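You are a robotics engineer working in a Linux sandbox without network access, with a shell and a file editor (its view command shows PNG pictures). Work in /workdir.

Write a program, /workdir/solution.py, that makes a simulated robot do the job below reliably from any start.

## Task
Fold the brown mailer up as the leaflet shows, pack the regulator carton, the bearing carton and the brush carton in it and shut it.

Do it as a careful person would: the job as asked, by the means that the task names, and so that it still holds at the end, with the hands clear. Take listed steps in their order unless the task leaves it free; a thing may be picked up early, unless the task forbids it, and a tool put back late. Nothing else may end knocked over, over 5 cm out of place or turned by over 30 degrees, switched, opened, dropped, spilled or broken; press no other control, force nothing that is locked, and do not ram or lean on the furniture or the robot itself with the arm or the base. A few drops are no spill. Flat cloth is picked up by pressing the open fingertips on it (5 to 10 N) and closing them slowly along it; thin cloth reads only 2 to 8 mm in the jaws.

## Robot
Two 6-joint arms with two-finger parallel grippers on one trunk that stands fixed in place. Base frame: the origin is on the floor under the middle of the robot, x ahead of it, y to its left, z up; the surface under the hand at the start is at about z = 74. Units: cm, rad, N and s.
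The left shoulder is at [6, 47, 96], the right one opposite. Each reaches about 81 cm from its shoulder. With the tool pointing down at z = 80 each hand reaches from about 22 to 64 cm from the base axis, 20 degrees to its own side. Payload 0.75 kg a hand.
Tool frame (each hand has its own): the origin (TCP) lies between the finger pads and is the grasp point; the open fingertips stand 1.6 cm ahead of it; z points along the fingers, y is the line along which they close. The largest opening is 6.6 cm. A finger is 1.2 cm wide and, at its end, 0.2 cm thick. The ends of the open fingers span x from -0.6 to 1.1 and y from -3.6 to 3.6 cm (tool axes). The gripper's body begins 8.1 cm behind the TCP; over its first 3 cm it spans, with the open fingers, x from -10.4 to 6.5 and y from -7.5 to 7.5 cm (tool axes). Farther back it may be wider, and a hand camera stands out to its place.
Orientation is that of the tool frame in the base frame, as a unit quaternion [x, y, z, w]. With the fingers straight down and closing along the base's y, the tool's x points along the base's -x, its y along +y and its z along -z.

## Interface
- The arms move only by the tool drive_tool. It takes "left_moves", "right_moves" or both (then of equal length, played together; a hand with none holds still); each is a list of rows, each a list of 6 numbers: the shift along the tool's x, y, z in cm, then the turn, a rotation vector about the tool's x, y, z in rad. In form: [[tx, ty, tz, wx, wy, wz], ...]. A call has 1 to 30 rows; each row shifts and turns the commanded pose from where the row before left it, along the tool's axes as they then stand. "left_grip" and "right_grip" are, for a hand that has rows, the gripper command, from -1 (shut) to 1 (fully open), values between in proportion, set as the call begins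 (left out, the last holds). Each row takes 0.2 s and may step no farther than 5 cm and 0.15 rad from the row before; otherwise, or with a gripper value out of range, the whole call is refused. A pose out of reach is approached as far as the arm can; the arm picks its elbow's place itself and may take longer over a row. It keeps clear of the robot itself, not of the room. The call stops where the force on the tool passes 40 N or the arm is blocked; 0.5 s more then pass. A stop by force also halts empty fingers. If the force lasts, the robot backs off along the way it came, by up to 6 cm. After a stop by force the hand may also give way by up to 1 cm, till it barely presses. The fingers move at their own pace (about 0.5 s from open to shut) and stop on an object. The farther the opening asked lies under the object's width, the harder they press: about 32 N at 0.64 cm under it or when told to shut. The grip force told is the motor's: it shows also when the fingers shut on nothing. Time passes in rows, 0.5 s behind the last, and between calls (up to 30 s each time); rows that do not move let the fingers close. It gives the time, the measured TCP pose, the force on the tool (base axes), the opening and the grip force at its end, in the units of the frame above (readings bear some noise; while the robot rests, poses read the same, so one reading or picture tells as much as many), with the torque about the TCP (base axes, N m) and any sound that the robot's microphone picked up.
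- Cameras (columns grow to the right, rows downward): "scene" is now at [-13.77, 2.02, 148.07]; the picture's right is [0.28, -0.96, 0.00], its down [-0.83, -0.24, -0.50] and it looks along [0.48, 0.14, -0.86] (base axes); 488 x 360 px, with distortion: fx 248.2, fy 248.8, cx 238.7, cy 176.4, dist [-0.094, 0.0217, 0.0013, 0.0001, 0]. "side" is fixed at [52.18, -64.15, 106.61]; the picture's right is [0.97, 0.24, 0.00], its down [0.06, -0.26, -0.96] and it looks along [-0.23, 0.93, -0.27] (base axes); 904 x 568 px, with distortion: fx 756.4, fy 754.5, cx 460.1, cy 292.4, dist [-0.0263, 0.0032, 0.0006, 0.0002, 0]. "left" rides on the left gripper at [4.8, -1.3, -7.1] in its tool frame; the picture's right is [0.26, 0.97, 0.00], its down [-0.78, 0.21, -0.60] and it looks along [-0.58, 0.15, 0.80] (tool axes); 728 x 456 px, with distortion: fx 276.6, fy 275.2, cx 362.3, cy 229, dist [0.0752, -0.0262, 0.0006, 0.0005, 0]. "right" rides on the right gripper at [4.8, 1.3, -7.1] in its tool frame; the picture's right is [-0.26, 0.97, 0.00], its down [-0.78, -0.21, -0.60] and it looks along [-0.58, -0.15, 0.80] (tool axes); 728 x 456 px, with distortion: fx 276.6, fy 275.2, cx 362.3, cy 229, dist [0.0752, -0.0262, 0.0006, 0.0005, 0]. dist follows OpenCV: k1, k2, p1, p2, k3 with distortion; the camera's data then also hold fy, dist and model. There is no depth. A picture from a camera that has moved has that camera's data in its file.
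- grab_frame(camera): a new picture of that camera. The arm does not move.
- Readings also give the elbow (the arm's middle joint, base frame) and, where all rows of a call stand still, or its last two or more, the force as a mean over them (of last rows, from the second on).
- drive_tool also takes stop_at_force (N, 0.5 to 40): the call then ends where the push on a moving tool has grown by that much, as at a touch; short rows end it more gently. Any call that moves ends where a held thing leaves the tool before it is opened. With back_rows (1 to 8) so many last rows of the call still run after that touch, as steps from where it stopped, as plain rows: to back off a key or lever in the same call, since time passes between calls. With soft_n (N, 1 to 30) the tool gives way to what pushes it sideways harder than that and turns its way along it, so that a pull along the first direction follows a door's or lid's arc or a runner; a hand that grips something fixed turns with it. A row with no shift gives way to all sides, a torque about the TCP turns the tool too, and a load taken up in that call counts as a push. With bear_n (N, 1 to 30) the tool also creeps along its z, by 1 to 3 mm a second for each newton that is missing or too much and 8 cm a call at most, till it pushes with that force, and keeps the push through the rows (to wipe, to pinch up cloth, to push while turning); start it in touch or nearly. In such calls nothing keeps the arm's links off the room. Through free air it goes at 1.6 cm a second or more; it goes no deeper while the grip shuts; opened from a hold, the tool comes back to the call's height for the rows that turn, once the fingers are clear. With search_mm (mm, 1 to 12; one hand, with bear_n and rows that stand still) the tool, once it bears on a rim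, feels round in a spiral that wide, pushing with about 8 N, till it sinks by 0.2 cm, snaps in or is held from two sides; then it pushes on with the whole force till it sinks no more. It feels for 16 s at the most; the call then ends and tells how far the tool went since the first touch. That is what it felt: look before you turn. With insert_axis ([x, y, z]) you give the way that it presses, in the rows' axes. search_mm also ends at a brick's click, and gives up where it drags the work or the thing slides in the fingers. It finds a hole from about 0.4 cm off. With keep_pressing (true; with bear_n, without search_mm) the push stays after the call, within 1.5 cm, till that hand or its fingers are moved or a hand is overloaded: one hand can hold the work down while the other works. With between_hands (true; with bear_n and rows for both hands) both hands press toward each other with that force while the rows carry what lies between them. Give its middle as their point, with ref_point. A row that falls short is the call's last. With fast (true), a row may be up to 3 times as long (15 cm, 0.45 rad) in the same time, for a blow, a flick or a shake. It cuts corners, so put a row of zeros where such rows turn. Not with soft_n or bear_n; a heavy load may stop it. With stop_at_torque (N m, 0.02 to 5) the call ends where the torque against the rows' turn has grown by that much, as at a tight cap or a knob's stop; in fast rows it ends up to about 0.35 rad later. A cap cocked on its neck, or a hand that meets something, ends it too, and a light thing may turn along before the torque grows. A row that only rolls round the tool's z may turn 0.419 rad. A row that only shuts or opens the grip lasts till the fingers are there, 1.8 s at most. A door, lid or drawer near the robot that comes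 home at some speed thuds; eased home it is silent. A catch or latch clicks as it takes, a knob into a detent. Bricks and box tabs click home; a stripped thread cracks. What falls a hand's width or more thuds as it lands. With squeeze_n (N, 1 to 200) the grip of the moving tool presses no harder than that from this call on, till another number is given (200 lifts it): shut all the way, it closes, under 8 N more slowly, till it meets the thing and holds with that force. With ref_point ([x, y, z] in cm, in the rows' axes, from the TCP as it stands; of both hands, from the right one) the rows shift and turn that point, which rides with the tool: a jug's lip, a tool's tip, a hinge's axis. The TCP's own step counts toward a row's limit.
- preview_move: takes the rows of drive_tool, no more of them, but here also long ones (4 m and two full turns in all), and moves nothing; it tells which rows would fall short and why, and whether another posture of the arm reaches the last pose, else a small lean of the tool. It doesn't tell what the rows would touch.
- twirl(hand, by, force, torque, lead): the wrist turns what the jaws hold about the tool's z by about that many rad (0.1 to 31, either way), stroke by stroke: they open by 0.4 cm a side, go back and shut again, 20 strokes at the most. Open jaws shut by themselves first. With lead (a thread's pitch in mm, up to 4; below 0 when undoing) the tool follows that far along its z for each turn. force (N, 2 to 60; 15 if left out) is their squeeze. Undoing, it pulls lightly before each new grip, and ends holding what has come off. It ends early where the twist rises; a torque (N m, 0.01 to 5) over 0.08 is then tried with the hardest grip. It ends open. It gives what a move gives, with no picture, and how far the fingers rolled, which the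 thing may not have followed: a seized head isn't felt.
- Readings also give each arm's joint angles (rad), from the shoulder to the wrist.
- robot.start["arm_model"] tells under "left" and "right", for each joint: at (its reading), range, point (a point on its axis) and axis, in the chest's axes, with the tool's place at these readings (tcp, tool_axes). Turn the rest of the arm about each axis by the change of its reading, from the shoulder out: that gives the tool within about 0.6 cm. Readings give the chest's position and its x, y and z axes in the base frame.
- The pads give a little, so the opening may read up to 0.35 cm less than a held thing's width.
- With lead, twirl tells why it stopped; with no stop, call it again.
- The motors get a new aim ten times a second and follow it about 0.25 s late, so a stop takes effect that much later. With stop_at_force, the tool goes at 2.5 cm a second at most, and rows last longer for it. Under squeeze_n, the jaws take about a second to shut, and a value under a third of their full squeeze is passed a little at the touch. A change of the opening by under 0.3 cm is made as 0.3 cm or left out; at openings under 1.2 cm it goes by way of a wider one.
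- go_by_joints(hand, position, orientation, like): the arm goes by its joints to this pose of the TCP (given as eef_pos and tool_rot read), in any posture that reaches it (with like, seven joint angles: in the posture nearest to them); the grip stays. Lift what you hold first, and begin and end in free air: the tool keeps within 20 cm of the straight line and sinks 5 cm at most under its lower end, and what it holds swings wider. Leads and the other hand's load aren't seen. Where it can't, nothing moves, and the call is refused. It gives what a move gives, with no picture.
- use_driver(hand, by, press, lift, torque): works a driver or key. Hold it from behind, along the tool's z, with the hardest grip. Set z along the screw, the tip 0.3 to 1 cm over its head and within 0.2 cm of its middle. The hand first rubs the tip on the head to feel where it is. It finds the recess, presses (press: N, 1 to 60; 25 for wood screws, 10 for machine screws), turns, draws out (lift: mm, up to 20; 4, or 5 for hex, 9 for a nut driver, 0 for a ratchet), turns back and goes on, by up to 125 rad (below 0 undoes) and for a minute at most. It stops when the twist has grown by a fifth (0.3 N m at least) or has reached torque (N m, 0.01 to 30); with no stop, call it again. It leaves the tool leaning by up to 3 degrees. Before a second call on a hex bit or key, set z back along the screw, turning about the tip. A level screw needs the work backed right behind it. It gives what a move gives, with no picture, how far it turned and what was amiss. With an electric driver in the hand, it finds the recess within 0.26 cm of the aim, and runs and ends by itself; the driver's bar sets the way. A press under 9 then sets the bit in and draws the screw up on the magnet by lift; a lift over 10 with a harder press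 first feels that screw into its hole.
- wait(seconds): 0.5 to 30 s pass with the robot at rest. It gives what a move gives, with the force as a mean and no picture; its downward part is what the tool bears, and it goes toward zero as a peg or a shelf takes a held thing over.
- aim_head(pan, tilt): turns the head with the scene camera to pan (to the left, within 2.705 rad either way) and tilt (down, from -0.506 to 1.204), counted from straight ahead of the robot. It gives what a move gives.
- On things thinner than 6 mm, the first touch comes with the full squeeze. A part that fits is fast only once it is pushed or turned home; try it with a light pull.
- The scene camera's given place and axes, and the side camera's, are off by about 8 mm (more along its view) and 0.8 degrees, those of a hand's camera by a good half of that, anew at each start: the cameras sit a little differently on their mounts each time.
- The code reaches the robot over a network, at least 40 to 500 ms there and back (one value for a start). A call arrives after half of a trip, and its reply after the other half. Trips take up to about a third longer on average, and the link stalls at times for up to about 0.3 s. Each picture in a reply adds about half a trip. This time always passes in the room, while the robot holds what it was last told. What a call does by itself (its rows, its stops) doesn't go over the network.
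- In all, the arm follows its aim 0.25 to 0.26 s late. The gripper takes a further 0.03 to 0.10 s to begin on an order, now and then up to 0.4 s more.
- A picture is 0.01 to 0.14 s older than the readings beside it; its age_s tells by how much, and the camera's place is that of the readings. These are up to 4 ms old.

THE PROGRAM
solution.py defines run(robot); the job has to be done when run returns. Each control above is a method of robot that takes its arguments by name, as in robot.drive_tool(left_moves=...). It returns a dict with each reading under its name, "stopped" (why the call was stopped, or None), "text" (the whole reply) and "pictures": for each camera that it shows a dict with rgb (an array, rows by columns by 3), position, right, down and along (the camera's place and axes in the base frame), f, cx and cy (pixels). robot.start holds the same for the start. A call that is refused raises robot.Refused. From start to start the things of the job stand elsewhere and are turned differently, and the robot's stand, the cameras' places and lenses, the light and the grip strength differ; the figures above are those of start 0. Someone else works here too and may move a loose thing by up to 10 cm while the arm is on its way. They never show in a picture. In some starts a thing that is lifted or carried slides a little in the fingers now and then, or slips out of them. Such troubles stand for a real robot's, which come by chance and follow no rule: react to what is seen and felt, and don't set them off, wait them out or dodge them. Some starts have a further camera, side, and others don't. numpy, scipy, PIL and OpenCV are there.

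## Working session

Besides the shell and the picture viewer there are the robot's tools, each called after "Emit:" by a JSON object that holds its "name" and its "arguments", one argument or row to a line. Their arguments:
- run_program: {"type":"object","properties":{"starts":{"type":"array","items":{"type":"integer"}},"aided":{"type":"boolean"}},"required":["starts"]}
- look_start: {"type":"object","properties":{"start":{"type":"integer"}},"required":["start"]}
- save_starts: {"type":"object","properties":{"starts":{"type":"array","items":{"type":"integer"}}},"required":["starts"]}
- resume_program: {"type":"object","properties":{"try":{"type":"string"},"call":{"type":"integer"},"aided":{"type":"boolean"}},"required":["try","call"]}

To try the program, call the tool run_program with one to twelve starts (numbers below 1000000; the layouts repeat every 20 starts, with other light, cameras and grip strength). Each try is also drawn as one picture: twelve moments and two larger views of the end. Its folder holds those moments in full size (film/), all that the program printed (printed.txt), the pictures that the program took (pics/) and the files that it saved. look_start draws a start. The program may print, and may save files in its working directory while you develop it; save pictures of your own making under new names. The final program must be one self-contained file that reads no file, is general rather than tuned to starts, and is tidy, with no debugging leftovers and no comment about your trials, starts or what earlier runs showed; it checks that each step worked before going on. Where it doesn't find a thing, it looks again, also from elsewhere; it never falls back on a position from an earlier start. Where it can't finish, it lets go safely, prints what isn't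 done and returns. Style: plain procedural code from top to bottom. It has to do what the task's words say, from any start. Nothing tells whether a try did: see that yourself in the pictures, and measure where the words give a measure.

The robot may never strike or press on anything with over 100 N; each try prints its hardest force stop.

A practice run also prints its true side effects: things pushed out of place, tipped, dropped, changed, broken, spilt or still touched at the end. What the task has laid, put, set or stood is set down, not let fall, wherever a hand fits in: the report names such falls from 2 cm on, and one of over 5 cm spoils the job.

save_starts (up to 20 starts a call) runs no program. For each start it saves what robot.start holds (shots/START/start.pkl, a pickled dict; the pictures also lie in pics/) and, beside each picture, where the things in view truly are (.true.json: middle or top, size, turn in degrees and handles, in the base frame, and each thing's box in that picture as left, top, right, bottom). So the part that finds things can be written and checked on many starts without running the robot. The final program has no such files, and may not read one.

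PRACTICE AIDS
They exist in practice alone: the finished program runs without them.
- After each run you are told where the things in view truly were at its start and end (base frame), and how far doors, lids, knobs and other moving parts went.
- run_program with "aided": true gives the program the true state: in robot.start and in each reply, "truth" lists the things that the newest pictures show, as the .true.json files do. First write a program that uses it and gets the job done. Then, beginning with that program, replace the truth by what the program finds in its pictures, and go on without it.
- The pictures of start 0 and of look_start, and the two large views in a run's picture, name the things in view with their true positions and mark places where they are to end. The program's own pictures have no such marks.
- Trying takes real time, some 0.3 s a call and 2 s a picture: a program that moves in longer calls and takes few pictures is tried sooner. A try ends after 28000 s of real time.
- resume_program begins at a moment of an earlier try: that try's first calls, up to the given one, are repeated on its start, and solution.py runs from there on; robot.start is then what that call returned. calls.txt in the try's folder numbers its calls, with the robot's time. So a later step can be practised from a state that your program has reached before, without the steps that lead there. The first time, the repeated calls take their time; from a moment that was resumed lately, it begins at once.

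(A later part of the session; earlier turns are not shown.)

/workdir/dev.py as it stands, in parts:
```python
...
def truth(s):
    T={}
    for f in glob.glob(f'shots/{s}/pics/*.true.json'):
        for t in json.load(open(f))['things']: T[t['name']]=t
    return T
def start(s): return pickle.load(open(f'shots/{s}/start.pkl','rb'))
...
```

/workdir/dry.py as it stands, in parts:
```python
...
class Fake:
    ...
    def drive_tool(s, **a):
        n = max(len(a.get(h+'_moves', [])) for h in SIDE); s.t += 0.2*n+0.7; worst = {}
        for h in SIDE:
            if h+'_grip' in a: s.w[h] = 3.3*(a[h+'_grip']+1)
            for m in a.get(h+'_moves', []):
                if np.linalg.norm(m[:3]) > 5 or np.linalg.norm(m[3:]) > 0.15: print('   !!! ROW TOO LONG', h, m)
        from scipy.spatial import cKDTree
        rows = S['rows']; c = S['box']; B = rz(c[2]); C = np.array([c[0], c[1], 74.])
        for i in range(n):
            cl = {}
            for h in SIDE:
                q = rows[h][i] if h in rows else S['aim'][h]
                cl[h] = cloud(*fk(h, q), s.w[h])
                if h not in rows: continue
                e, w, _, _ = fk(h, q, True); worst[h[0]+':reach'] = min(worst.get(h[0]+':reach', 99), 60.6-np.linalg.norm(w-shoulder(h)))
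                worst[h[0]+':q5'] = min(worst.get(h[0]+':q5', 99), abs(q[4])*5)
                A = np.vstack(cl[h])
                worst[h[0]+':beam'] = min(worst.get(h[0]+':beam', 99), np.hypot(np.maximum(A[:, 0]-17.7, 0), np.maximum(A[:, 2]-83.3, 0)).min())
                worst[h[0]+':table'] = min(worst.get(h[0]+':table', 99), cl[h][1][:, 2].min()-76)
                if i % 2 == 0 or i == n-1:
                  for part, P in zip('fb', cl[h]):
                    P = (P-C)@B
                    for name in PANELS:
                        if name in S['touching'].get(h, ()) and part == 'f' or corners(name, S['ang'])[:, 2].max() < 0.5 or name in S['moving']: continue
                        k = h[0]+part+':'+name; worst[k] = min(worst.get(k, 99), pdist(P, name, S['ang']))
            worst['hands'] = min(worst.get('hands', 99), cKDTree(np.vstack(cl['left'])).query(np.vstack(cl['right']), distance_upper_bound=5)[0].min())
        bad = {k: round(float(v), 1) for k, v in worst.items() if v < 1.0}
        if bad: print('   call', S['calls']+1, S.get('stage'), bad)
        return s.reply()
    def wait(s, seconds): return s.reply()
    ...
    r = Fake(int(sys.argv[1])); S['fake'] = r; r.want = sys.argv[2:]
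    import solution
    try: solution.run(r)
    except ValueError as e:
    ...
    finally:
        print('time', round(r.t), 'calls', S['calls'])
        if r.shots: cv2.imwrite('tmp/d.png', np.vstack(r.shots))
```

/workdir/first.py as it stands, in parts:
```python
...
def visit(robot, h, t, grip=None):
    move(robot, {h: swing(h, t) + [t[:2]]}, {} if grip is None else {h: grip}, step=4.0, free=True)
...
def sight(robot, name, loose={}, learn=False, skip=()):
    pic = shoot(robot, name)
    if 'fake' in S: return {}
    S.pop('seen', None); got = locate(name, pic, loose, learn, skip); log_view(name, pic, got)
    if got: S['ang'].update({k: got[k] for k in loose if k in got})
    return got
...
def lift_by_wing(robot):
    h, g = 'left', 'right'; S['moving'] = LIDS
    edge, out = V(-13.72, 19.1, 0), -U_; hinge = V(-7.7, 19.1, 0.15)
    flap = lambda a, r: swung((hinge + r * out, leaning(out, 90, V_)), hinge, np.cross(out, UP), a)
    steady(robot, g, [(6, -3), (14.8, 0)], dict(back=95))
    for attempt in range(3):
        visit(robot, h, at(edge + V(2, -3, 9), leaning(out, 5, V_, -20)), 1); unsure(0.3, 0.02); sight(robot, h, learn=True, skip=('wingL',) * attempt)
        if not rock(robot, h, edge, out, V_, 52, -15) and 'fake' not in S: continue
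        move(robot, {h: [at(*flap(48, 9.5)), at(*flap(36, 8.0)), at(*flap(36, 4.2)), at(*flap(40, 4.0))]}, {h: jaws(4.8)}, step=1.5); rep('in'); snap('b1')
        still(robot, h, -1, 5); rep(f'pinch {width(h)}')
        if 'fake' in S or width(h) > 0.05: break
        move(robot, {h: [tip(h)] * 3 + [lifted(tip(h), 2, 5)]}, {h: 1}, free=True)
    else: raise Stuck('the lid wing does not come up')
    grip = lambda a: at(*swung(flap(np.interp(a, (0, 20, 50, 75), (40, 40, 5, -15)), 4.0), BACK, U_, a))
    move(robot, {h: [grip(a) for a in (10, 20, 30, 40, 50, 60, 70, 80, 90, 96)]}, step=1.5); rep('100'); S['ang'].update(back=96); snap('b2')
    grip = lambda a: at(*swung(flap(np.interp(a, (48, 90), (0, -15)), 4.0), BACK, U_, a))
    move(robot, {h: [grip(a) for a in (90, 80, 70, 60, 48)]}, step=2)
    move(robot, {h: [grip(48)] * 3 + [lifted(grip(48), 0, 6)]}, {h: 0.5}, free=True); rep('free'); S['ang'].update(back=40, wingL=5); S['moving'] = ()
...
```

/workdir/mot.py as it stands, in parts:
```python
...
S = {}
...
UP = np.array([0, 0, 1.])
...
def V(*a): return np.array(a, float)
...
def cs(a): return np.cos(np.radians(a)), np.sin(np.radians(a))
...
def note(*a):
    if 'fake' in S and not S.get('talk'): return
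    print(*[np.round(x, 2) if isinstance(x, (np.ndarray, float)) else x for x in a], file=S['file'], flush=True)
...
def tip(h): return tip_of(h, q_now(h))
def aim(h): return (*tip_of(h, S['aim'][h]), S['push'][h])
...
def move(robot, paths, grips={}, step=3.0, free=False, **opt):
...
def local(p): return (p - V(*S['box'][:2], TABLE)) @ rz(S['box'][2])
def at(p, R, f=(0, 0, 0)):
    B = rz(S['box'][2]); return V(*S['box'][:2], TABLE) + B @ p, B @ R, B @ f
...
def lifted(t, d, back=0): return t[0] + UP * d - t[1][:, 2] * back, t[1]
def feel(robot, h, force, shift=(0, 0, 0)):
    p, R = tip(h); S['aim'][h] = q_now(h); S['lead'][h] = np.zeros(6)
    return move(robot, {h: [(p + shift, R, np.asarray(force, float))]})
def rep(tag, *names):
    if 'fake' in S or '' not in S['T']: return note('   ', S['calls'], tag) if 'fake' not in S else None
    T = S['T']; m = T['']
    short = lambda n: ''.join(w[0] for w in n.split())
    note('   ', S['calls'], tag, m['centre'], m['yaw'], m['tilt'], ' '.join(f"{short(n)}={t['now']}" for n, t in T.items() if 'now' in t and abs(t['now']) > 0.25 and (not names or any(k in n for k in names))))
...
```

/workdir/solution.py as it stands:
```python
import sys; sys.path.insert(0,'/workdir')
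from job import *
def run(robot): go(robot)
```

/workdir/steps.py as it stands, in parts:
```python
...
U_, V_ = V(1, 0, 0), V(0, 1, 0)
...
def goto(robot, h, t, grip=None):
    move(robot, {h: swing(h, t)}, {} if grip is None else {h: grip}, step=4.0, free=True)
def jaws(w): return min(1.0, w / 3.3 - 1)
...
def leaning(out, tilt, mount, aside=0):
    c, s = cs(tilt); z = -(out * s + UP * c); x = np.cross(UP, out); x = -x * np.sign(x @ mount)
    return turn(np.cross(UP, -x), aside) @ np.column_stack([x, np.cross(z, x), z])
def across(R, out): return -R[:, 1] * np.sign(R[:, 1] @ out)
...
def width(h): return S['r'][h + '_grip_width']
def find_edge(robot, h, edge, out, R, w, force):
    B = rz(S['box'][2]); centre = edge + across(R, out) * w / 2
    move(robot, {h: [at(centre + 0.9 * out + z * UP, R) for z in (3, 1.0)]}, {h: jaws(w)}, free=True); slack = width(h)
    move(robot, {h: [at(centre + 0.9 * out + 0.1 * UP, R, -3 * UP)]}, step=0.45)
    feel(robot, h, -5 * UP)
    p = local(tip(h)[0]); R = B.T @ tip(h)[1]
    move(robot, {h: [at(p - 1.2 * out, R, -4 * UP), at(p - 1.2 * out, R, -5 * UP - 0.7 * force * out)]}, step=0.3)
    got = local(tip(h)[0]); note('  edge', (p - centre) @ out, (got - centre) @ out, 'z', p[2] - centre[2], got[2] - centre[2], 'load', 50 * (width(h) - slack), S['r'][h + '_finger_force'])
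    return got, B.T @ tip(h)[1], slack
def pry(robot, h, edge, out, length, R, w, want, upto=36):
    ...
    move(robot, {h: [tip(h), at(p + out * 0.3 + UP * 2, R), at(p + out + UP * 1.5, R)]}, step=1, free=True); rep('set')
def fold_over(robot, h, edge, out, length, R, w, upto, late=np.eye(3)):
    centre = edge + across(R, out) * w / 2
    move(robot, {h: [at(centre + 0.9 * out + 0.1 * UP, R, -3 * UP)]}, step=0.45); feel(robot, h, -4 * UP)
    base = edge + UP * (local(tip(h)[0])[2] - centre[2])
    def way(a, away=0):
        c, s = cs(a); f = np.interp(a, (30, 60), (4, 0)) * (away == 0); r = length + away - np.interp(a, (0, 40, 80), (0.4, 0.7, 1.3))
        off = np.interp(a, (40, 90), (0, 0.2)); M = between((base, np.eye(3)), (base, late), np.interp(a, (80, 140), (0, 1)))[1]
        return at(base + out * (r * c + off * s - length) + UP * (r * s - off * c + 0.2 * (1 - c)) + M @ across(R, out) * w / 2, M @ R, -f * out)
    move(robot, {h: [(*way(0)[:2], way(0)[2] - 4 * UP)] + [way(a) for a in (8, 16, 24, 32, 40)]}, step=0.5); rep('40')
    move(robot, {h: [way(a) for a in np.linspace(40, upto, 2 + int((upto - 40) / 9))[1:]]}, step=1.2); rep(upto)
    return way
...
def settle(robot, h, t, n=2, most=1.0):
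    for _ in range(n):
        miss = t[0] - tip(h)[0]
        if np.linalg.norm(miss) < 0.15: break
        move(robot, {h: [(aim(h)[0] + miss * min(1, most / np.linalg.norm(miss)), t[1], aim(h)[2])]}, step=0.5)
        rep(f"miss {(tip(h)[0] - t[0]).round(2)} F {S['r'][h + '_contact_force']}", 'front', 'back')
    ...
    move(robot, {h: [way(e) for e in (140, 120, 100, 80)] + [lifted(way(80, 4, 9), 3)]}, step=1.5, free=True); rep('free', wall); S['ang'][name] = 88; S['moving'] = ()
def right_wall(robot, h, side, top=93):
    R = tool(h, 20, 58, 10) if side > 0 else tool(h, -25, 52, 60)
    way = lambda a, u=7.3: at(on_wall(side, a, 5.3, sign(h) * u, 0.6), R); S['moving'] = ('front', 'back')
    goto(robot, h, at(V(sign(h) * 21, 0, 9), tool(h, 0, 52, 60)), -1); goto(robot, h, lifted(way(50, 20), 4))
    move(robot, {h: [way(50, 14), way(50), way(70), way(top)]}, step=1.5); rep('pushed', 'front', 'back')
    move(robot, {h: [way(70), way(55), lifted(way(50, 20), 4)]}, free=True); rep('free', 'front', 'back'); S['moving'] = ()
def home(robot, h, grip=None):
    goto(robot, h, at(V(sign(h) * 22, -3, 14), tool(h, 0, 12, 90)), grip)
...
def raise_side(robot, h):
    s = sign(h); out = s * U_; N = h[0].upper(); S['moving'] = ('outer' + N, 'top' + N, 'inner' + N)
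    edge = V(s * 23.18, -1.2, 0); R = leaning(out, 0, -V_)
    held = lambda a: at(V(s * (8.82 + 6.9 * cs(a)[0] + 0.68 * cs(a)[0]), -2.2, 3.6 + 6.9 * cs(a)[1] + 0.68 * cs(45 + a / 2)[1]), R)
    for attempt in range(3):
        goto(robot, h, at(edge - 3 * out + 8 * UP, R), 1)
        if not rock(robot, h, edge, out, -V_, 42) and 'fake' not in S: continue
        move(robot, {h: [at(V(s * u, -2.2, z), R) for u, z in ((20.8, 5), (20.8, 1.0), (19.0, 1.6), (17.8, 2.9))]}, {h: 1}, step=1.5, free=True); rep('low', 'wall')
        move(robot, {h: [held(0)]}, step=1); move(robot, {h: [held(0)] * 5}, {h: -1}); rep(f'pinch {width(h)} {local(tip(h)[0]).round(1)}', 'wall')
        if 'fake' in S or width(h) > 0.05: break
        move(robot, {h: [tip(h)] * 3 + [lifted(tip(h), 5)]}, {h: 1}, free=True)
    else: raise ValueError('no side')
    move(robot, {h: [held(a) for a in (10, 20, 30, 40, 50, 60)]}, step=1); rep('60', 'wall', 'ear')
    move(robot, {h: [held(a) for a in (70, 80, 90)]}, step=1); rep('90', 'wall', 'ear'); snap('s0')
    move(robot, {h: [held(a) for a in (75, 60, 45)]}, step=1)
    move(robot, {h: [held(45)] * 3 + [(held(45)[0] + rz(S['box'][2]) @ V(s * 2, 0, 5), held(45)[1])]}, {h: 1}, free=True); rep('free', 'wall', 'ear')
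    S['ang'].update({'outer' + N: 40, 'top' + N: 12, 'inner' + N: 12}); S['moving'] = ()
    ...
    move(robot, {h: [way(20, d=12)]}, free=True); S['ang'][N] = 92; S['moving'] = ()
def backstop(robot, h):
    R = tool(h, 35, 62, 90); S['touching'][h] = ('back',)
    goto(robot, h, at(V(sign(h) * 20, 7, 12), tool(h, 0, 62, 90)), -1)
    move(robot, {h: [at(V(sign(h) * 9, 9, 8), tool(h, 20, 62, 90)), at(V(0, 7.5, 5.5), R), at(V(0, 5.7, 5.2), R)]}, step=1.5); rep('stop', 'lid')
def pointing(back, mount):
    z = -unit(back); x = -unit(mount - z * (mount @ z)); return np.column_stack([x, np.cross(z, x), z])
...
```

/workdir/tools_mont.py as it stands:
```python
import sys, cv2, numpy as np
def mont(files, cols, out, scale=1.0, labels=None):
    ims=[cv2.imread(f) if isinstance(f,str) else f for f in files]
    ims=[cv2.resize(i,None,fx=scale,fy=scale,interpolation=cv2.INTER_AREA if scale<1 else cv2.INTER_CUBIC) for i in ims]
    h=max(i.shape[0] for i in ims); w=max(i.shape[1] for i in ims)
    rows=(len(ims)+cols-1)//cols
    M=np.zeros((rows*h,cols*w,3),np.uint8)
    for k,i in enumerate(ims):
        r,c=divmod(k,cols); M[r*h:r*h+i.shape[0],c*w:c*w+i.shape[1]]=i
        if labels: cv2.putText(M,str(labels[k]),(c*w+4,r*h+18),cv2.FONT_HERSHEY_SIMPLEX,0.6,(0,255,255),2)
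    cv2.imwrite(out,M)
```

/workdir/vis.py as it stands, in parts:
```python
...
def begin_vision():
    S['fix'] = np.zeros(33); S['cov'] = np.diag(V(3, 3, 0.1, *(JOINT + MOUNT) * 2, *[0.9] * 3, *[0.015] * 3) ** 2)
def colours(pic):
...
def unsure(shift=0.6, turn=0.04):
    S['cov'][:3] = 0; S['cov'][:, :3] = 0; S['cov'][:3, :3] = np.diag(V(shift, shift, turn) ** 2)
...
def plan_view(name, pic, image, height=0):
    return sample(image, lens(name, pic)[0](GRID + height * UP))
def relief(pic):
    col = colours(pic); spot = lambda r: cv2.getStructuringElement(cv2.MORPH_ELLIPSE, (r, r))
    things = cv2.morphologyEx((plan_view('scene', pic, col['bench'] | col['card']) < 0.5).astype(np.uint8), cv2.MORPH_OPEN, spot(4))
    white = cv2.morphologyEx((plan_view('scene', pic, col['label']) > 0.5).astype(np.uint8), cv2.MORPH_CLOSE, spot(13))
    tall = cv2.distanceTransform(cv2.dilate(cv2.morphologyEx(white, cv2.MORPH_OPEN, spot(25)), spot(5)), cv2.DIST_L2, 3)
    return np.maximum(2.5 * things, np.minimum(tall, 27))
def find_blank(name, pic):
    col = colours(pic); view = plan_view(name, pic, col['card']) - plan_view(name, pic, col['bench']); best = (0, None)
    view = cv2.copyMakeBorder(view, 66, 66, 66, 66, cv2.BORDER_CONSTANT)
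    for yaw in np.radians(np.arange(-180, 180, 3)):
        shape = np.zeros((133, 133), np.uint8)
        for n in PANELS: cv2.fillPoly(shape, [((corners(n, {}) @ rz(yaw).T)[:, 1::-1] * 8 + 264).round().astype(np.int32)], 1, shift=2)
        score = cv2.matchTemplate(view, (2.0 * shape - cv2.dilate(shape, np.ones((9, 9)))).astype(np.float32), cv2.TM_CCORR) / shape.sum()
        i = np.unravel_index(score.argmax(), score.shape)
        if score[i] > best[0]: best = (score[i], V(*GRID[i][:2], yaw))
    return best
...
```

```bash
cd /workdir; cat dev.py; ls runs | tail -8; ls runs/046_start0 | head -40; python -c "
from dev import *
for n in (0,10):
    for k,t in truth(n).items():
        if 'pivot' not in t: print(n,k,{a:b for a,b in t.items() if a in ('centre','size','yaw','top')})
"
```

```text
import json,glob,pickle,numpy as np,cv2
from tools_mont import mont
def project(cam,P):
    P=np.asarray(P,float)-np.asarray(cam['position'])
    x=P@np.asarray(cam['right']); y=P@np.asarray(cam['down']); z=P@np.asarray(cam['along'])
    z=np.where(z>1e-3,z,np.nan)
    x=x/z;y=y/z;r2=x*x+y*y
    k1,k2,p1,p2,k3=cam['dist']
    r2=np.where(r2<2.9,r2,np.nan)
    g=1+k1*r2+k2*r2*r2+k3*r2**3
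    xd=x*g+2*p1*x*y+p2*(r2+2*x*x); yd=y*g+p1*(r2+2*y*y)+2*p2*x*y
    return np.stack([cam['f']*xd+cam['cx'],cam['fy']*yd+cam['cy']],-1)
def loadcam(png):
    c=json.load(open(png[:-4]+'.json')); c['rgb']=cv2.imread(png)[:,:,::-1].copy(); return c
def truth(s):
    T={}
    for f in glob.glob(f'shots/{s}/pics/*.true.json'):
        for t in json.load(open(f))['things']: T[t['name']]=t
    return T
def start(s): return pickle.load(open(f'shots/{s}/start.pkl','rb'))
def warp(cam,G):
    uv=np.nan_to_num(project(cam,G),nan=-10).astype(np.float32)
    return cv2.remap(cam['rgb'],uv[...,0],uv[...,1],cv2.INTER_LINEAR)
043_start10
044_start10
045_start0
045_start7
046_start0
046_start6
047_start0
048_start6
calls.txt
film
film.png
log.txt
mark_v.pkl
pics
printed.txt
solution.py
view_001.jpg
view_001.pkl
view_002.jpg
view_002.pkl
view_003.jpg
view_003.pkl
view_004.jpg
view_004.pkl
view_005.jpg
view_005.pkl
view_006.jpg
view_006.pkl
view_007.jpg
view_007.pkl
view_008.jpg
view_008.pkl
view_009.jpg
view_009.pkl
view_010.jpg
view_010.pkl
view_011.jpg
view_011.pkl
view_012.jpg
view_012.pkl
0 brown mailer {'centre': [28.9, 13.6, 74.1], 'size': [17.6, 11.3, 0.3], 'yaw': -48.0}
0 regulator carton {'centre': [49.3, -6.3, 75.0], 'size': [8.5, 5.2, 2.0], 'yaw': 87.0}
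0 brown mailer inside {'top': [29.2, 13.8, 74.3], 'size': [13.2, 8.6], 'yaw': -48.0}
0 bearing carton {'centre': [58.9, 16.7, 74.8], 'size': [4.6, 4.6, 1.7], 'yaw': 136.0}
0 brush carton {'centre': [57.7, 5.0, 74.8], 'size': [6.2, 3.6, 1.6], 'yaw': -144.0}
10 brown mailer {'centre': [35.5, 1.3, 74.1], 'size': [17.6, 11.3, 0.3], 'yaw': -93.0}
10 regulator carton {'centre': [36.8, -30.8, 75.0], 'size': [8.5, 5.2, 2.0], 'yaw': 1.0}
10 brown mailer inside {'top': [35.9, 1.3, 74.3], 'size': [13.2, 8.6], 'yaw': -93.0}
10 bearing carton {'centre': [62.8, -21.8, 74.8], 'size': [4.6, 4.6, 1.7], 'yaw': 87.0}
10 brush carton {'centre': [48.1, -28.0, 74.8], 'size': [6.2, 3.6, 1.6], 'yaw': 67.0}
10 large heat sink {'centre': [39.2, -43.3, 75.4], 'size': [13.0, 8.9, 2.8], 'yaw': -84.0}
10 lead frame {'centre': [49.9, -44.6, 74.4], 'size': [8.9, 6.4, 0.8], 'yaw': -98.0}
```

View /workdir/start0/pics/000_scene.png

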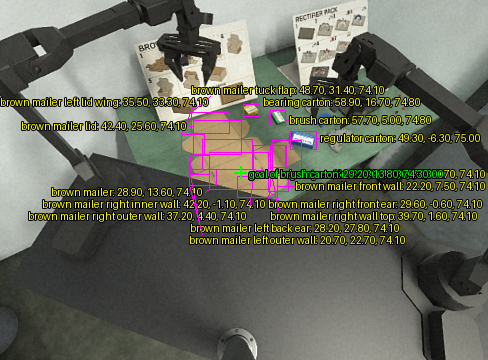

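```bash
cd /workdir; python -c "
import cv2,numpy as np,pickle
ims=[]
for n in (0,10,6,19):
    im=cv2.imread(f'shots/{n}/pics/000_scene.png'); ims.append(cv2.resize(im[:220,100:440],None,fx=2,fy=2,interpolation=cv2.INTER_CUBIC))
cv2.imwrite('tmp/a.png',np.vstack([np.hstack(ims[:2]),np.hstack(ims[2:])]))
"; ls shots/0/pics
```

```text
000_left.json
000_left.png
000_left.true.json
000_right.json
000_right.png
000_right.true.json
000_scene.json
000_scene.png
000_scene.true.json
000_side.json
000_side.png
000_side.true.json
```

View /workdir/tmp/a.png

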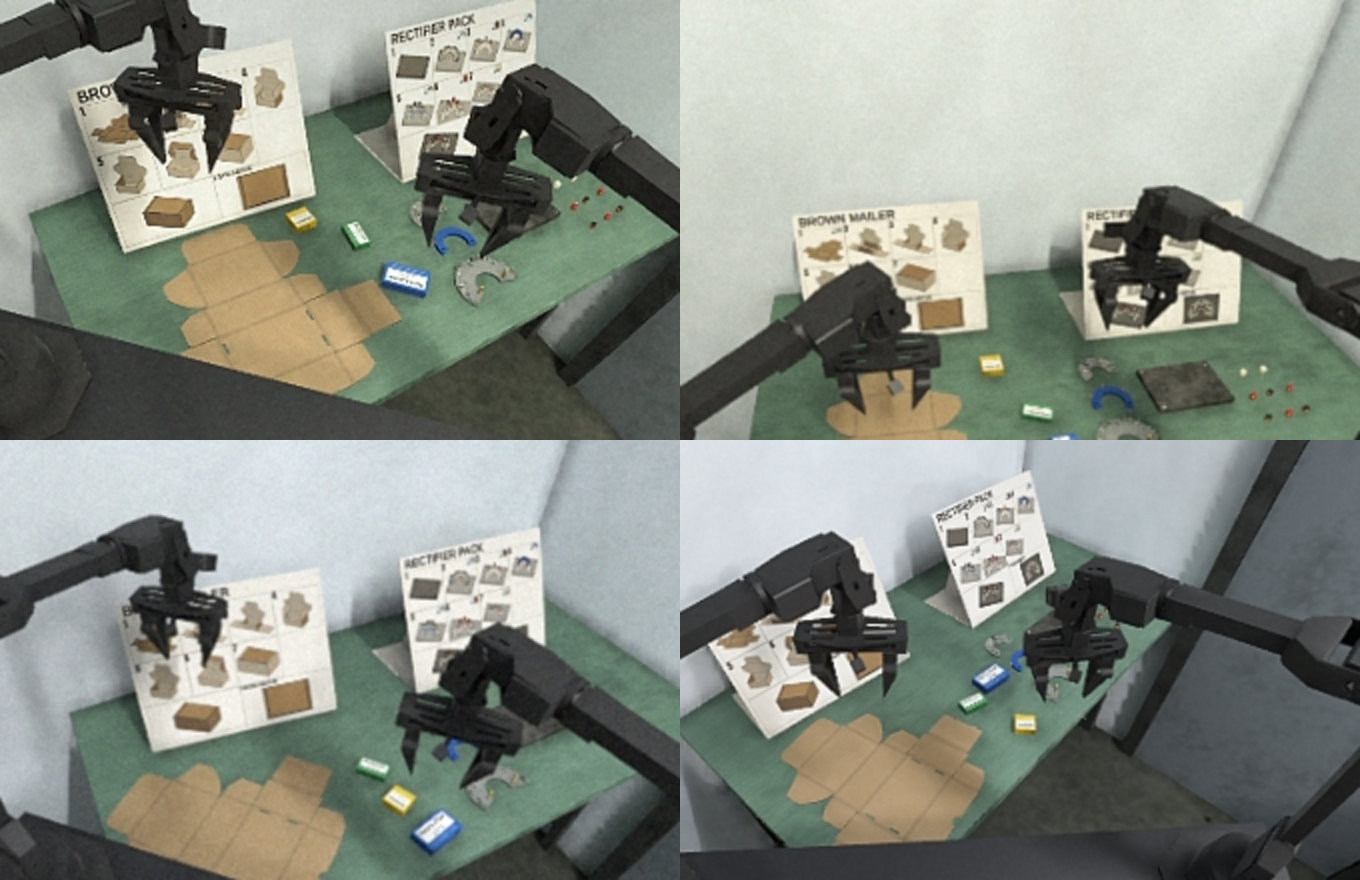

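```bash
cd /workdir; python - <<'E'
import re
s=open('vis.py').read()
a=s.index('def relief'); b=s.index('def find_blank')
s=s[:a]+'''def relief(pic):
    col = colours(pic); spot = lambda r: cv2.getStructuringElement(cv2.MORPH_ELLIPSE, (r, r))
    things = cv2.morphologyEx((plan_view('scene', pic, col['bench'] | col['card']) < 0.5).astype(np.uint8), cv2.MORPH_OPEN, spot(4))
    white = cv2.morphologyEx((plan_view('scene', pic, col['label']) > 0.5).astype(np.uint8), cv2.MORPH_CLOSE, spot(3))
    stands = np.zeros_like(white)
    for contour in cv2.findContours(cv2.morphologyEx(white, cv2.MORPH_OPEN, spot(3)), cv2.RETR_EXTERNAL, cv2.CHAIN_APPROX_SIMPLE)[0]:
        if cv2.contourArea(contour) > 400: cv2.fillConvexPoly(stands, cv2.convexHull(contour), 1)
    return np.maximum(2.5 * (things | stands), np.minimum(1.2 * cv2.distanceTransform(stands, cv2.DIST_L2, 3), 27))
'''+s[b:]
open('vis.py','w').write(s)
E
cat > tmp/rel.py <<'E'
import sys; sys.path.insert(0,'/workdir')
from vis import *
from dev import start
ims=[]
for n in (0,6,10,19):
    begin_vision()
    if n in (0,6):
        name,pic,ang,box,fix,T=pickle.load(open(f'runs/046_start{n}/view_001.pkl','rb')); S['fix']=fix
    else: pic=start(n)['pictures']['scene']
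    r=relief(pic); 
    if n==0: np.save('tmp/relief0.npy',r)
    top=np.dstack([plan_view('scene',pic,pic['rgb'][...,k]) for k in (2,1,0)])
    im=np.hstack([top,np.dstack([np.clip(r*8,0,255),(r>0)*90,r*0])]).astype(np.uint8)
    ims.append(np.hstack([im[::-1,:300][:,::-1],im[::-1,300:][:,::-1]]))
cv2.imwrite('tmp/a.png',np.vstack([np.hstack(ims[:2]),np.hstack(ims[2:])]))
E
python tmp/rel.py
```

```text
(no output)
```

View /workdir/tmp/a.png

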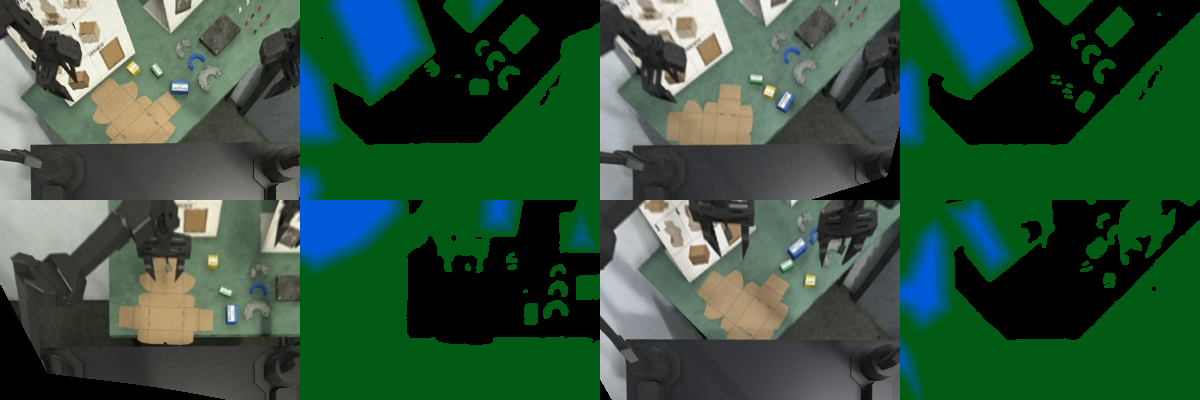

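```bash
cd /workdir; nproc; time python dry.py 10 2>&1 | cut -c1-200 | tail -50
```

```text
2
[('run', 3), ('go', 59), ('stage_c', 9), ('lift_by_wing', 114), ('rock', 263)] left cannot reach [55.1 11.  75.5] [ 0.27  0.3  -0.91] None
time 80 calls 44
real	0m0.923s
user	0m1.061s
sys	0m0.052s
```

```bash
cd /workdir; cat runs/036_start10/solution.py | head -40; head -40 runs/036_start10/log.txt | cut -c1-180; grep -l "pry" runs/*/solution.py; head -50 runs/046_start6/log.txt | cut -c1-200 | tail -32
```

```text
import sys; sys.path.insert(0,'/workdir')
from steps import *
def run(robot):
    begin(robot)
    S['off']={'left':np.radians([0.3,-0.3,0.3,-0.4,-0.9,-0.6]),'right':np.radians([-1.5,0.7,-1,2.1,2.6,0.7])}
    S['aim']={h:q_now(h) for h in SIDE}
    S['box']=V(35.5,1.3,np.radians(-92.65))
    lift_back(robot); mark('b'); fetch(robot,V(38.5,7,np.radians(-90))); mark('c')
    overfold_back(robot); mark('d'); fold_front(robot); mark('f'); S['ang'].update(backearL=-33,backearR=-33,frontearL=-11,frontearR=-11,back=92)
    goto(robot,'left',at(V(-20,-6,14),tool('left',0,25,90)))
    push_ear(robot,'left',1); push_ear(robot,'left',-1); mark('e2')
    home(robot,'left'); hold_front(robot,'left'); let_go(robot,'right',8); mark('e3')
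    push_ear(robot,'right',1); push_ear(robot,'right',-1); home(robot,'right'); look(robot,'side'); mark('e4')
    raise_side(robot,'right'); mark('s1'); right_back(robot,'right'); mark('rb')
    roll_side(robot,'right'); look(robot,'side'); mark('s2')
  edge 0.73 -0.17 z 0.48 0.44 load 7.5 3.8
    12 12 load 0 [35.5, 1.3, 74.2] -93.0 0 rbe=0.3 rlw=0.6
    13 25 load 0 [35.5, 1.3, 74.2] -93.0 0 rbe=0.3 rlw=0.6
    14 36 load 0 [35.5, 1.3, 74.2] -93.0 0 rbe=0.3 rlw=0.6
    15 set [35.5, 1.3, 74.2] -93.0 0 rbe=0.3 rlw=0.6
    18 40 [35.5, 1.4, 74.2] -93.0 0 rbe=0.3 llw=29.6 rlw=0.6
    19 70 [35.5, 1.4, 74.2] -93.0 0 rbe=0.3 llw=67.8 rlw=0.6
    20 set [35.5, 1.4, 74.2] -93.0 0 rbe=0.3 llw=31.4 rlw=0.6
25 r aim [ 2.03 -1.11  0.04] err [-0.   -0.06 -0.06] F [-3.  2. 12.] w 0.0 right hand out of reach, approached as far as the arm can: row 2 (row 2: the arm would meet the robot's b
    26 in [35.5, 1.4, 74.1] -93.0 0 rbe=0.3 llw=31.4 rlw=0.6
    27 pinch [35.5, 1.3, 74.1] -93.0 0 bw=1.6 rbe=0.3 llw=40.9 l=-1.2 rlw=0.6
    28 50 [35.4, 1.4, 74.2] -93.0 0 bw=47.6 rbe=0.3 llw=7.2 l=4.4 rlw=0.6
    29 100 [35.5, 1.3, 74.1] -93.0 0 bw=93.7 rbe=0.3 llw=-12.4 l=4.4 rlw=0.6
    31 free [35.6, 1.2, 74.1] -94.0 0 bw=37.8 row=0.5 rfe=0.5 rbe=0.3 llw=5.6 l=-2.0 rlw=0.6
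MARK b 31 t 59.4
    37 pinch [35.6, 1.2, 74.1] -94.0 0 bw=41.8 row=0.5 rfe=0.5 rbe=0.3 llw=5.6 l=0.3 rlw=0.6
    41 carried [38.2, 6.9, 74.3] -90.0 1 bw=39.7 row=0.5 rfe=0.5 rbe=0.3 llw=5.6 l=0.4 tf=1.3 rlw=0.6
MARK c 46 t 105.0
    52 152 [38.3, 6.9, 74.1] -90.0 0 bw=139.1 rfe=1.4 rbe=-5.1 lbe=-4.7 rwt=1.4 llw=5.6 l=2.0 tf=1.2 rlw=-1.1
    54 14 139 [-4.7  0.1  4.8] F [9.6, -2.5, 5.5] [38.3, 6.9, 74.1] -90.0 0 bw=144.3 rfe=1.4 rbe=-16.2 lbe=-16.2
    55 22 141 [-4.8 -0.1  4.6] F [12.5, -2.2, 11.7] [38.2, 6.9, 74.1] -90.0 0 bw=146.3 rfe=1.4 rbe=-19.7 lbe=-19.7
    56 28 144 [-4.8 -0.3  4.4] F [16.9, -5.5, 13.4] [38.2, 6.9, 74.2] -90.0 0 bw=148.4 rfe=1.4 rbe=-25.0 lbe=-25.0
    57 31 146 [-5.  -0.6  4.2] F [16.6, -3.6, 17.2] [38.1, 6.9, 74.1] -90.0 0 bw=150.4 rfe=1.4 rbe=-30.4 lbe=-30.4
    58 31 148 [-5.1 -0.7  4. ] F [15.8, -4.8, 17.1] [38.1, 6.9, 74.1] -90.0 0 bw=151.8 rfe=1.4 rbe=-36.8 lbe=-36.8
    59 31 150 [-5.2 -0.9  3.8] F [16.1, -5.7, 15.6] [38.1, 6.9, 74.1] -90.0 0 bw=154.1 rfe=1.4 rbe=-45.1 lbe=-45.1
    60 top [38.1, 6.9, 74.1] -90.0 0 bw=154.2 rfe=1.4 rbe=-45.7 lbe=-45.7 rwt=1.6 llw=5.6 l=2.0 tf=1.2 rlw=-1.1
    62 free [38.1, 6.9, 74.1] -90.0 0 bw=89.5 rfe=1.4 rbe=-25.9 lbe=-25.9 rwt=1.6 llw=5.6 l=2.0 tf=0.6 rlw=-1.0
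MARK d 62 t 141.9
  edge 0.99 -0.07 z -0.12 -0.07 load 8.0 4.1
    72 12 load 11 [38.4, 6.8, 74.2] -91.0 0 fw=7.6 bw=89.2 rfe=1.3 rbe=-25.9 lbe=-25.9 rwt=1.6 llw=5.6 l=1.4 tf=0.6 rlw=-1.0
    73 25 load 10 [38.6, 6.8, 74.2] -92.0 0 fw=19.2 bw=89.2 rfe=1.3 rbe=-25.9 lbe=-25.9 rwt=1.6 llw=5.6 l=1.4 tf=0.6 rlw=-1.0
    74 36 load 8 [38.6, 6.8, 74.2] -92.0 0 fw=31.0 bw=89.2 rfe=1.3 rbe=-25.9 lbe=-25.9 rwt=1.6 llw=5.6 l=1.4 tf=0.6 rlw=-1.0
    75 set [38.6, 6.8, 74.2] -92.0 0 fw=10.4 bw=89.2 rfe=1.3 rbe=-25.9 lbe=-25.9 rwt=1.6 llw=5.6 l=1.4 tf=0.6 rlw=-1.0
    78 40 [38.6, 6.8, 74.5] -92.0 2 fw=36.1 bw=89.1 row=2.0 rfe=1.3 rbe=-25.9 lbe=-25.9 rwt=1.6 llw=5.6 l=1.4 tf=0.6 rlw=-1.0
    79 110 [38.7, 6.8, 74.1] -92.0 0 fw=94.9 bw=89.1 rfe=-1.1 rbe=-25.9 lbe=-25.9 rwt=1.6 llw=5.6 l=1.4 tf=0.6 rlw=-1.0
    80 free [38.7, 6.8, 74.1] -92.0 0 fw=45.6 bw=89.0 rfe=-1.1 rbe=-25.9 lbe=-25.9 rwt=1.6 llw=5.6 l=1.4 tf=0.6 rlw=-1.0
    82 150 [38.7, 6.8, 74.1] -92.0 0 fw=134.7 bw=89.0 rfe=-1.1 rbe=-25.9 lbe=-25.9 rwt=1.6 llw=5.6 l=1.3 tf=0.6 rlw=-1.0
    84 14 141 [ 4.  -0.7  4.1] F [-2.9, -5.8, 3.7] [38.7, 6.8, 74.1] -92.0 0 fw=141.2 bw=89.0 rfe=-9.4 rbe=-25.9 lfe=-9.3 lbe=-25.9
    85 22 143 [ 4.  -0.7  4. ] F [-6.7, -5.9, 7.2] [38.7, 6.8, 74.1] -92.0 0 fw=142.5 bw=89.0 rfe=-11.4 rbe=-25.9 lfe=-11.4 lbe=-25.9
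    86 28 144 [ 3.9 -0.4  3.8] F [-11.9, -7.3, 12.3] [38.7, 6.8, 74.1] -92.0 0 fw=145.0 bw=89.0 rfe=-15.6 rbe=-25.9 lfe=-15.6 lbe=-25.9
blank 0.89
  view 1 scene {'points': 186.0, 'share': 0.61} [28.9  21.45 -5.55] err [0.2  0.05 0.45]
  view 2 left {'points': 148.0, 'share': 0.87} [29.52 21.77 -5.72] err [0.82 0.37 0.28]
  view 3 left {'points': 141.0, 'share': 0.98} [30.02 21.51 -5.74] err [1.32 0.11 0.26]
  view 4 left {'points': 158.0, 'share': 0.8} [29.68 21.71 -5.74] err [0.98 0.31 0.26]
  view 5 left {'points': 128.0, 'share': 0.49} [29.65 21.64 -5.64] err [0.95 0.24 0.36]
  view 6 left {'points': 105.0, 'share': 0.45} [29.53 21.62 -5.58] err [0.83 0.22 0.42]
  view 7 right {'points': 73.0, 'share': 0.6} [29.36 21.46 -5.95] err [0.66 0.06 0.05]
  view 8 right {'points': 128.0, 'share': 0.7} [29.34 21.48 -5.97] err [0.64 0.08 0.03]
  view 9 right {'points': 166.0, 'share': 0.57} [29.3  21.46 -6.04] err [ 0.6   0.06 -0.04]
  view 10 right {'points': 185.0, 'share': 0.61} [29.34 21.47 -5.96] err [0.64 0.07 0.04]
  view 11 right {'points': 135.0, 'share': 0.44} [29.36 21.5  -5.92] err [0.66 0.1  0.08]
fix [ 0.47  0.02 -0.19 -1.2  -1.87  1.76] [-0.8  -0.17  0.38  1.87 -2.39  0.39] [ 0.64 -0.06 -0.88] [-0.08  0.49 -0.74] [0.11 0.12 0.  ]
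MARK v 27 t 63.0
steady 15 3 -10 90
  view 12 left {'points': 41.0, 'share': 0.33} [29.45 21.54 -5.85] err [0.75 0.14 0.15]
  edge 0.78 -0.11 z 0.06 0.19 load 7.5 4.8
   force 7 load 4.5 [-0.02  0.02  0.09]
   force 9.0 load 6.0 [-0.02  0.01  0.1 ]
    40 6 load 7.5 [-0.14 -0.06  0.84] [28.7, 21.4, 74.2] -6.0 0 bw=0.6
    41 12 load 7.5 [-0.22 -0.09  1.44] [28.6, 21.4, 74.2] -6.0 0 bw=1.2
    42 25 load 6.0 [-0.2  -0.21  2.8 ] [28.6, 21.4, 74.2] -6.0 0 bw=2.4
    43 36 load 7.5 [-0.21 -0.47  3.92] [28.6, 21.4, 74.1] -6.0 0 bw=2.4
    44 68 load 0.0 [-0.2  -3.92  4.77] [28.6, 21.4, 74.2] -6.0 0 
    45 low [28.6, 21.4, 74.2] -6.0 0 l=-0.3 tf=7.1
    47 pinch 0.0 [28.6, 21.4, 74.2] -6.0 0 l=-0.3 tf=7.1
```

```bash
cd /workdir; python - <<'E'
s=open('steps.py').read()
a=s.index('def find_edge'); b=s.index('def fold_over')
s=s[:a]+'''def pry(robot, h, edge, out, length, R):
    p = edge + 0.9 * out + across(R, out) * 3
    move(robot, {h: [at(p + z * UP, R) for z in (3, 1.0, 1.0)]}, {h: jaws(6)}, free=True); settle(robot, h, at(p + UP, R)); slack = width(h)
    move(robot, {h: [(aim(h)[0] - 0.9 * UP, aim(h)[1], -3 * UP)]}, step=0.45); feel(robot, h, -5 * UP)
    p = local(tip(h)[0]) - 1.2 * out; force = 7
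    move(robot, {h: [at(p, R, -4 * UP), at(p, R, -5 * UP - 5.5 * out)]}, step=0.3); p = local(tip(h)[0])
    load = lambda: 8 if 'fake' in S else 50 * (width(h) - slack)
    way = lambda a, down=0: at(p + out * length * (cs(a)[0] - 1) + UP * (length * cs(a)[1] - np.interp(a, (40, 70), (0, 1.2))), R, -force * out * np.interp(a, (20, 36, 70), (1, 0.7, 0.1)) - down * UP)
    for _ in range(5):
        force += np.clip(8.5 - load(), 0, 4); move(robot, {h: [way(0, 4)]}); note('   force', force, 'load', load(), local(tip(h)[0]) - p, p - edge - across(R, out) * 3)
        if load() > 7.4: break
    for part in ((3, 6), (9, 12), (16, 20, 25), (30, 36), (44, 52, 60, 70)):
        move(robot, {h: [way(a) for a in part]}, step=0.3); rep(f'{part[-1]} load {load():.1f} {(local(tip(h)[0]) - p).round(2)}')
        if part[0] < 20: force += np.clip(8 - load(), -2, 2)
    move(robot, {h: [way(55)[:2], way(40)[:2], lifted(way(35), 5)]}, free=True); rep('set')
'''+s[b:]
a=s.index('def right_wall'); b=s.index('def home'); s=s[:a]+s[b:]
a=s.index('def backstop'); b=s.index('def pointing'); s=s[:a]+s[b:]
open('steps.py','w').write(s)
s=open('first.py').read()
old=s[s.index("    for attempt in range(3):\n        visit(robot, h, at(edge + V(2, -3, 9)"):s.index("        move(robot, {h: [at(*flap(48, 9.5))")]
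s=s.replace(old,'''    R = leaning(out, 5, V_, -20)
    for attempt in range(6):
        visit(robot, h, at(edge + V(0, -5, 10), R), 1); unsure(0.3, 0.02); sight(robot, h, dict(wingL=20) if attempt else {}, True)
        if S['ang'].get('wingL', 0) < 20 and not ('fake' in S and attempt): pry(robot, h, edge, out, 6.02, R); S['ang']['wingL'] = 20; continue
        goto(robot, h, at(*flap(55, 11)))
''')
open('first.py','w').write(s)
E
python dry.py 10 2>&1 | cut -c1-200 | tail -50
```

```text
   call 239 after s3 {'lf:front': 0.7, 'lf:frontearL': 0.0, 'lf:backearL': 0.8}
   call 240 after s3 {'lf:front': 0.5, 'lf:frontearL': 0.0, 'lf:backearL': 0.6}
   call 241 after s3 {'lf:front': 0.4, 'lf:frontearL': -0.1, 'lf:backearL': 0.5}
   call 242 after s3 {'lf:front': 0.7, 'lf:frontearL': -0.1, 'lf:backearL': 0.6}
   call 243 after s3 {'lf:front': 0.7, 'lf:frontearL': -0.1, 'lf:backearL': 0.6}
   call 244 after s3 {'lf:front': 0.5, 'lf:frontearL': -0.1, 'lf:backearL': 0.5}
   call 245 after s3 {'lf:front': 0.5, 'lf:frontearL': -0.1, 'lf:backearL': 0.3}
   call 246 after s3 {'lf:front': 0.5, 'lf:frontearL': -0.1, 'lf:backearL': 0.1}
   call 247 after s3 {'lf:front': 0.5}
   call 250 after s3 {'lf:frontearL': 0.5}
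   call 251 after s3 {'lf:frontearL': 0.5}
   call 252 after s3 {'lf:frontearL': 0.5}
   call 253 after s3 {'lf:frontearL': 0.5}
   call 254 after s3 {'lb:tuck': 0.7}
   call 257 after box {'rf:frontearR': 0.8, 'rf:outerR': 1.0, 'rf:topR': 0.4, 'rf:innerR': 0.4}
   call 258 after box {'rf:frontearR': 0.8, 'rf:outerR': 1.0, 'rf:topR': 0.4, 'rf:innerR': 0.4, 'rb:lid': -0.1, 'rb:tuck': 0.4, 'rb:wingR': -0.0}
   call 259 after box {'rf:frontearR': 0.9, 'rf:outerR': 1.0, 'rf:topR': 0.4, 'rf:innerR': 0.4}
   call 273 after m {'rb:tuck': 0.2}
   call 274 after m {'rf:tuck': 0.7, 'rb:tuck': -0.1}
   call 275 after m {'rb:lid': 0.5, 'rb:tuck': 0.5}
   call 276 after m {'rb:lid': 0.5}
   call 277 after m {'rf:frontearL': 0.7, 'rf:backearL': 0.8, 'rf:topL': 0.4, 'rf:innerL': 0.4, 'rb:lid': 0.5}
   call 278 after m {'rf:frontearL': 0.9, 'rf:topL': 0.4, 'rf:innerL': 0.4, 'rb:lid': 0.5, 'rb:tuck': 0.5}
   call 279 after m {'rf:tuck': -0.1, 'rb:tuck': 0.5}
   call 297 after m {'rf:lid': 0.9, 'rf:tuck': 0.3, 'rb:tuck': -0.1}
   call 298 after m {'rf:lid': 0.9, 'rf:tuck': 0.8, 'rb:tuck': -0.1}
   call 299 after m {'rb:lid': 0.5, 'rb:tuck': 0.5}
   call 300 after m {'rb:lid': 0.5}
   call 301 after m {'rf:frontearL': 1.0, 'rf:topL': 0.5, 'rf:innerL': 0.5, 'rb:lid': 0.5}
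   call 302 after m {'rf:topL': 0.9, 'rf:innerL': 0.9, 'rb:lid': 0.5, 'rb:tuck': 0.5}
   call 303 after m {'rf:tuck': -0.1, 'rb:tuck': 0.4}
   call 313 after m {'rb:tuck': -0.1}
   call 314 after m {'rb:lid': 0.5, 'rb:tuck': 0.5}
   call 315 after m {'rb:lid': 0.5}
   call 316 after m {'rf:frontearR': 0.6, 'rf:backearR': 0.7, 'rf:outerR': 1.0, 'rf:topR': 0.3, 'rf:innerR': 0.3, 'rb:lid': 0.5}
   call 317 after m {'rf:frontearR': 0.8, 'rf:outerR': 1.0, 'rf:topR': 0.3, 'rf:innerR': 0.3, 'rb:lid': 0.5, 'rb:tuck': 0.5}
   call 318 after n {'rb:tuck': -0.1}
   call 337 after t {'rf:lid': 0.6}
   call 338 after t {'rf:lid': 0.2}
   call 339 after t {'rf:lid': -0.1}
   call 340 after t {'rf:lid': 0.0}
   call 355 after t {'lf:lid': 0.6}
   call 356 after t {'lf:lid': 0.2}
   call 357 after t {'lf:lid': -0.1}
   call 358 after t {'lf:lid': 0.0}
   call 364 after w2 {'r:beam': 0.7, 'r:table': -0.1}
   call 365 after w2 {'r:table': 0.8}
   call 385 after bs {'rf:front': 0.3}
   call 386 after bs {'rf:front': 0.6}
time 858 calls 395
```

```bash
cd /workdir; python - <<'E'
s=open('dry.py').read()
s=s.replace("""        bad = {k: round(float(v), 1) for k, v in worst.items() if v < 1.0}
        if bad: print('   call', S['calls']+1, S.get('stage'), bad)
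""","""        import traceback; st = [f.name for f in traceback.extract_stack()][::-1]; st = st[st.index('move') + 1:]; where = '<'.join(st[:2])
        for k, v in worst.items():
            if v < (0.05 if k[1] == 'f' else 0.45) and not (k[1] == 'f' and st[0] in ('roll_side', 'fold_wing', 'shut', 'seat', 'push_ear')):
                d = s.bad.setdefault((S.get('stage', '')[6:], where), {}); d[k] = min(d.get(k, 9), round(float(v), 1))
""").replace("s.n = n\n","s.n = n; s.bad = {}\n").replace("        print('time', round(r.t)","        for k, v in r.bad.items(): print('  ', *k, ' '.join(f'{a}={b}' for a, b in v.items()))\n        print('time', round(r.t)").replace("    import solution\n","    import solution, os; S['talk'] = os.environ.get('TALK')\n")
open('dry.py','w').write(s)
E
time python dry.py 10 2>&1 | cut -c1-200 | tail -50; python dry.py 0 2>&1 | cut -c1-200 | tail -50
```

```text
   c lift_by_wing<stage_c l:table=0.2
   d fold_over<fold_front lb:lid=0.1 lb:tuck=0.3 lb:wingR=0.2
   f push_ear<stage_g lb:wingL=-0.1 l:table=0.4
   e2 push_ear<stage_h rb:wingR=-0.1 r:table=0.4
   e4 rock<raise_side rb:frontearR=-0.1 rb:backearR=0.0
   s2 rock<raise_side lb:frontearL=-0.1 lb:backearL=-0.1 lb:wingL=-0.1
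   box haul<stage_m rb:lid=-0.1 rb:tuck=0.4 rb:wingR=-0.0
   m travel<put rb:tuck=-0.1
   m travel<approach rf:tuck=-0.1 rb:tuck=0.4
   n travel<stage_o rb:tuck=-0.1
   w2 dip_lid<stage_q r:table=-0.1
time 858 calls 395
   k goto<fetch l:table=0.4
   d fold_over<fold_front lb:lid=0.1 lb:tuck=0.3 lb:wingR=0.2
   f push_ear<stage_g lb:wingL=-0.1 l:table=0.4
   e2 push_ear<stage_h rb:wingR=-0.1 r:table=0.4
   e4 rock<raise_side rb:frontearR=-0.1 rb:backearR=0.0
   s2 rock<raise_side lb:frontearL=-0.1 lb:backearL=-0.1 lb:wingL=0.2
   box haul<stage_m rb:lid=-0.1 rb:tuck=0.4 rb:wingR=-0.0
   m travel<put rf:lid=-0.1 rf:tuck=-0.1 rb:tuck=-0.1 lb:tuck=-0.1 lf:tuck=-0.1
   m travel<clear_of rf:tuck=-0.1 rb:tuck=-0.1
   m travel<approach lf:tuck=0.0 lb:tuck=0.4
   n travel<stage_o lb:tuck=-0.1
   w2 dip_lid<stage_q r:table=-0.1
time 959 calls 437
real	0m26.995s
user	0m27.167s
sys	0m0.030s
```

```bash
cd /workdir; TALK=1 python dry.py 0 2>&1 | grep -E "route|clear|rake|pick|  to|put|steady" | cut -c1-200
```

```text
clear regulator ['regulator', 'brush']
   route 6.65
   pick regulator miss [0. 0. 0.] w 0.0 {'hand': 'right', 'yaw': np.float64(1.5184364492350666), 'lean': 0, 'mount': -1, 'tilt': 0, 'off': -1.6, 'goal': array([ 61.        , -32.        ,  -1.82814305
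   to [  61.    -32.   -104.75]
   route 4.73
   put regulator [ 0.    0.   -0.15] 0.0 [-0. -0. -0.]
clear brush ['brush']
   route 8.43
   route 6.37
   rake brush 42
clear brush ['brush']
   route 5.89
   pick brush miss [ 0.  0. -0.] w 0.0 {'hand': 'left', 'yaw': np.float64(-2.5132741228718345), 'lean': 12, 'mount': -1, 'tilt': 0, 'off': np.float64(-0.14553818357243153), 'goal': array([43.        ,
   to [  43.     61.   -159.29]
   route 0.75
   put brush [-0.    0.   -0.15] 0.0 [-0. -0. -0.]
   route 9.61
steady 15 14 -3 0 90
   route 8.83
   route 5.64
   pick regulator miss [ 0. -0.  0.] w 0.0 {'hand': 'right', 'yaw': np.float64(-1.8281430532422702), 'lean': 0, 'mount': -1, 'tilt': 0, 'off': -1.6}
   route -2.43
   put regulator [ 0.    0.   -0.15] 0.0 [-0. -0. -0.]
   route -0.93
   route 6.94
   pick bearing miss [ 0. -0. -0.] w 0.0 {'hand': 'left', 'yaw': np.float64(2.3736477827122884), 'lean': 12, 'mount': -1, 'tilt': 0, 'off': np.float64(-0.14553818357243153), 'goal': array([46.        
   to [ 46.    20.5  176.49]
   route 2.44
   put bearing [ 0.    0.   -0.15] 0.0 [-0. -0. -0.]
   route 3.1
   pick bearing miss [-0.  0.  0.] w 0.0 {'hand': 'left', 'yaw': np.float64(3.080078991003665), 'lean': 0, 'mount': -1, 'tilt': 0, 'off': -0.0}
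   route -0.66
   put bearing [-0.    0.   -0.15] 0.0 [-0. -0. -0.]
   route 0.47
   pick brush miss [-0. -0.  0.] w 0.0 {'hand': 'left', 'yaw': np.float64(-2.779863412069861), 'lean': 0, 'mount': -1, 'tilt': 0, 'off': -0.7}
   route -2.28
   put brush [-0.    0.   -0.15] 0.0 [-0. -0. -0.]
   route 7.96
   route 0.37
   m travel<put rf:lid=-0.1 rf:tuck=-0.1 rb:tuck=-0.1 lb:tuck=-0.1 lf:tuck=-0.1
   m travel<clear_of rf:tuck=-0.1 rb:tuck=-0.1
```

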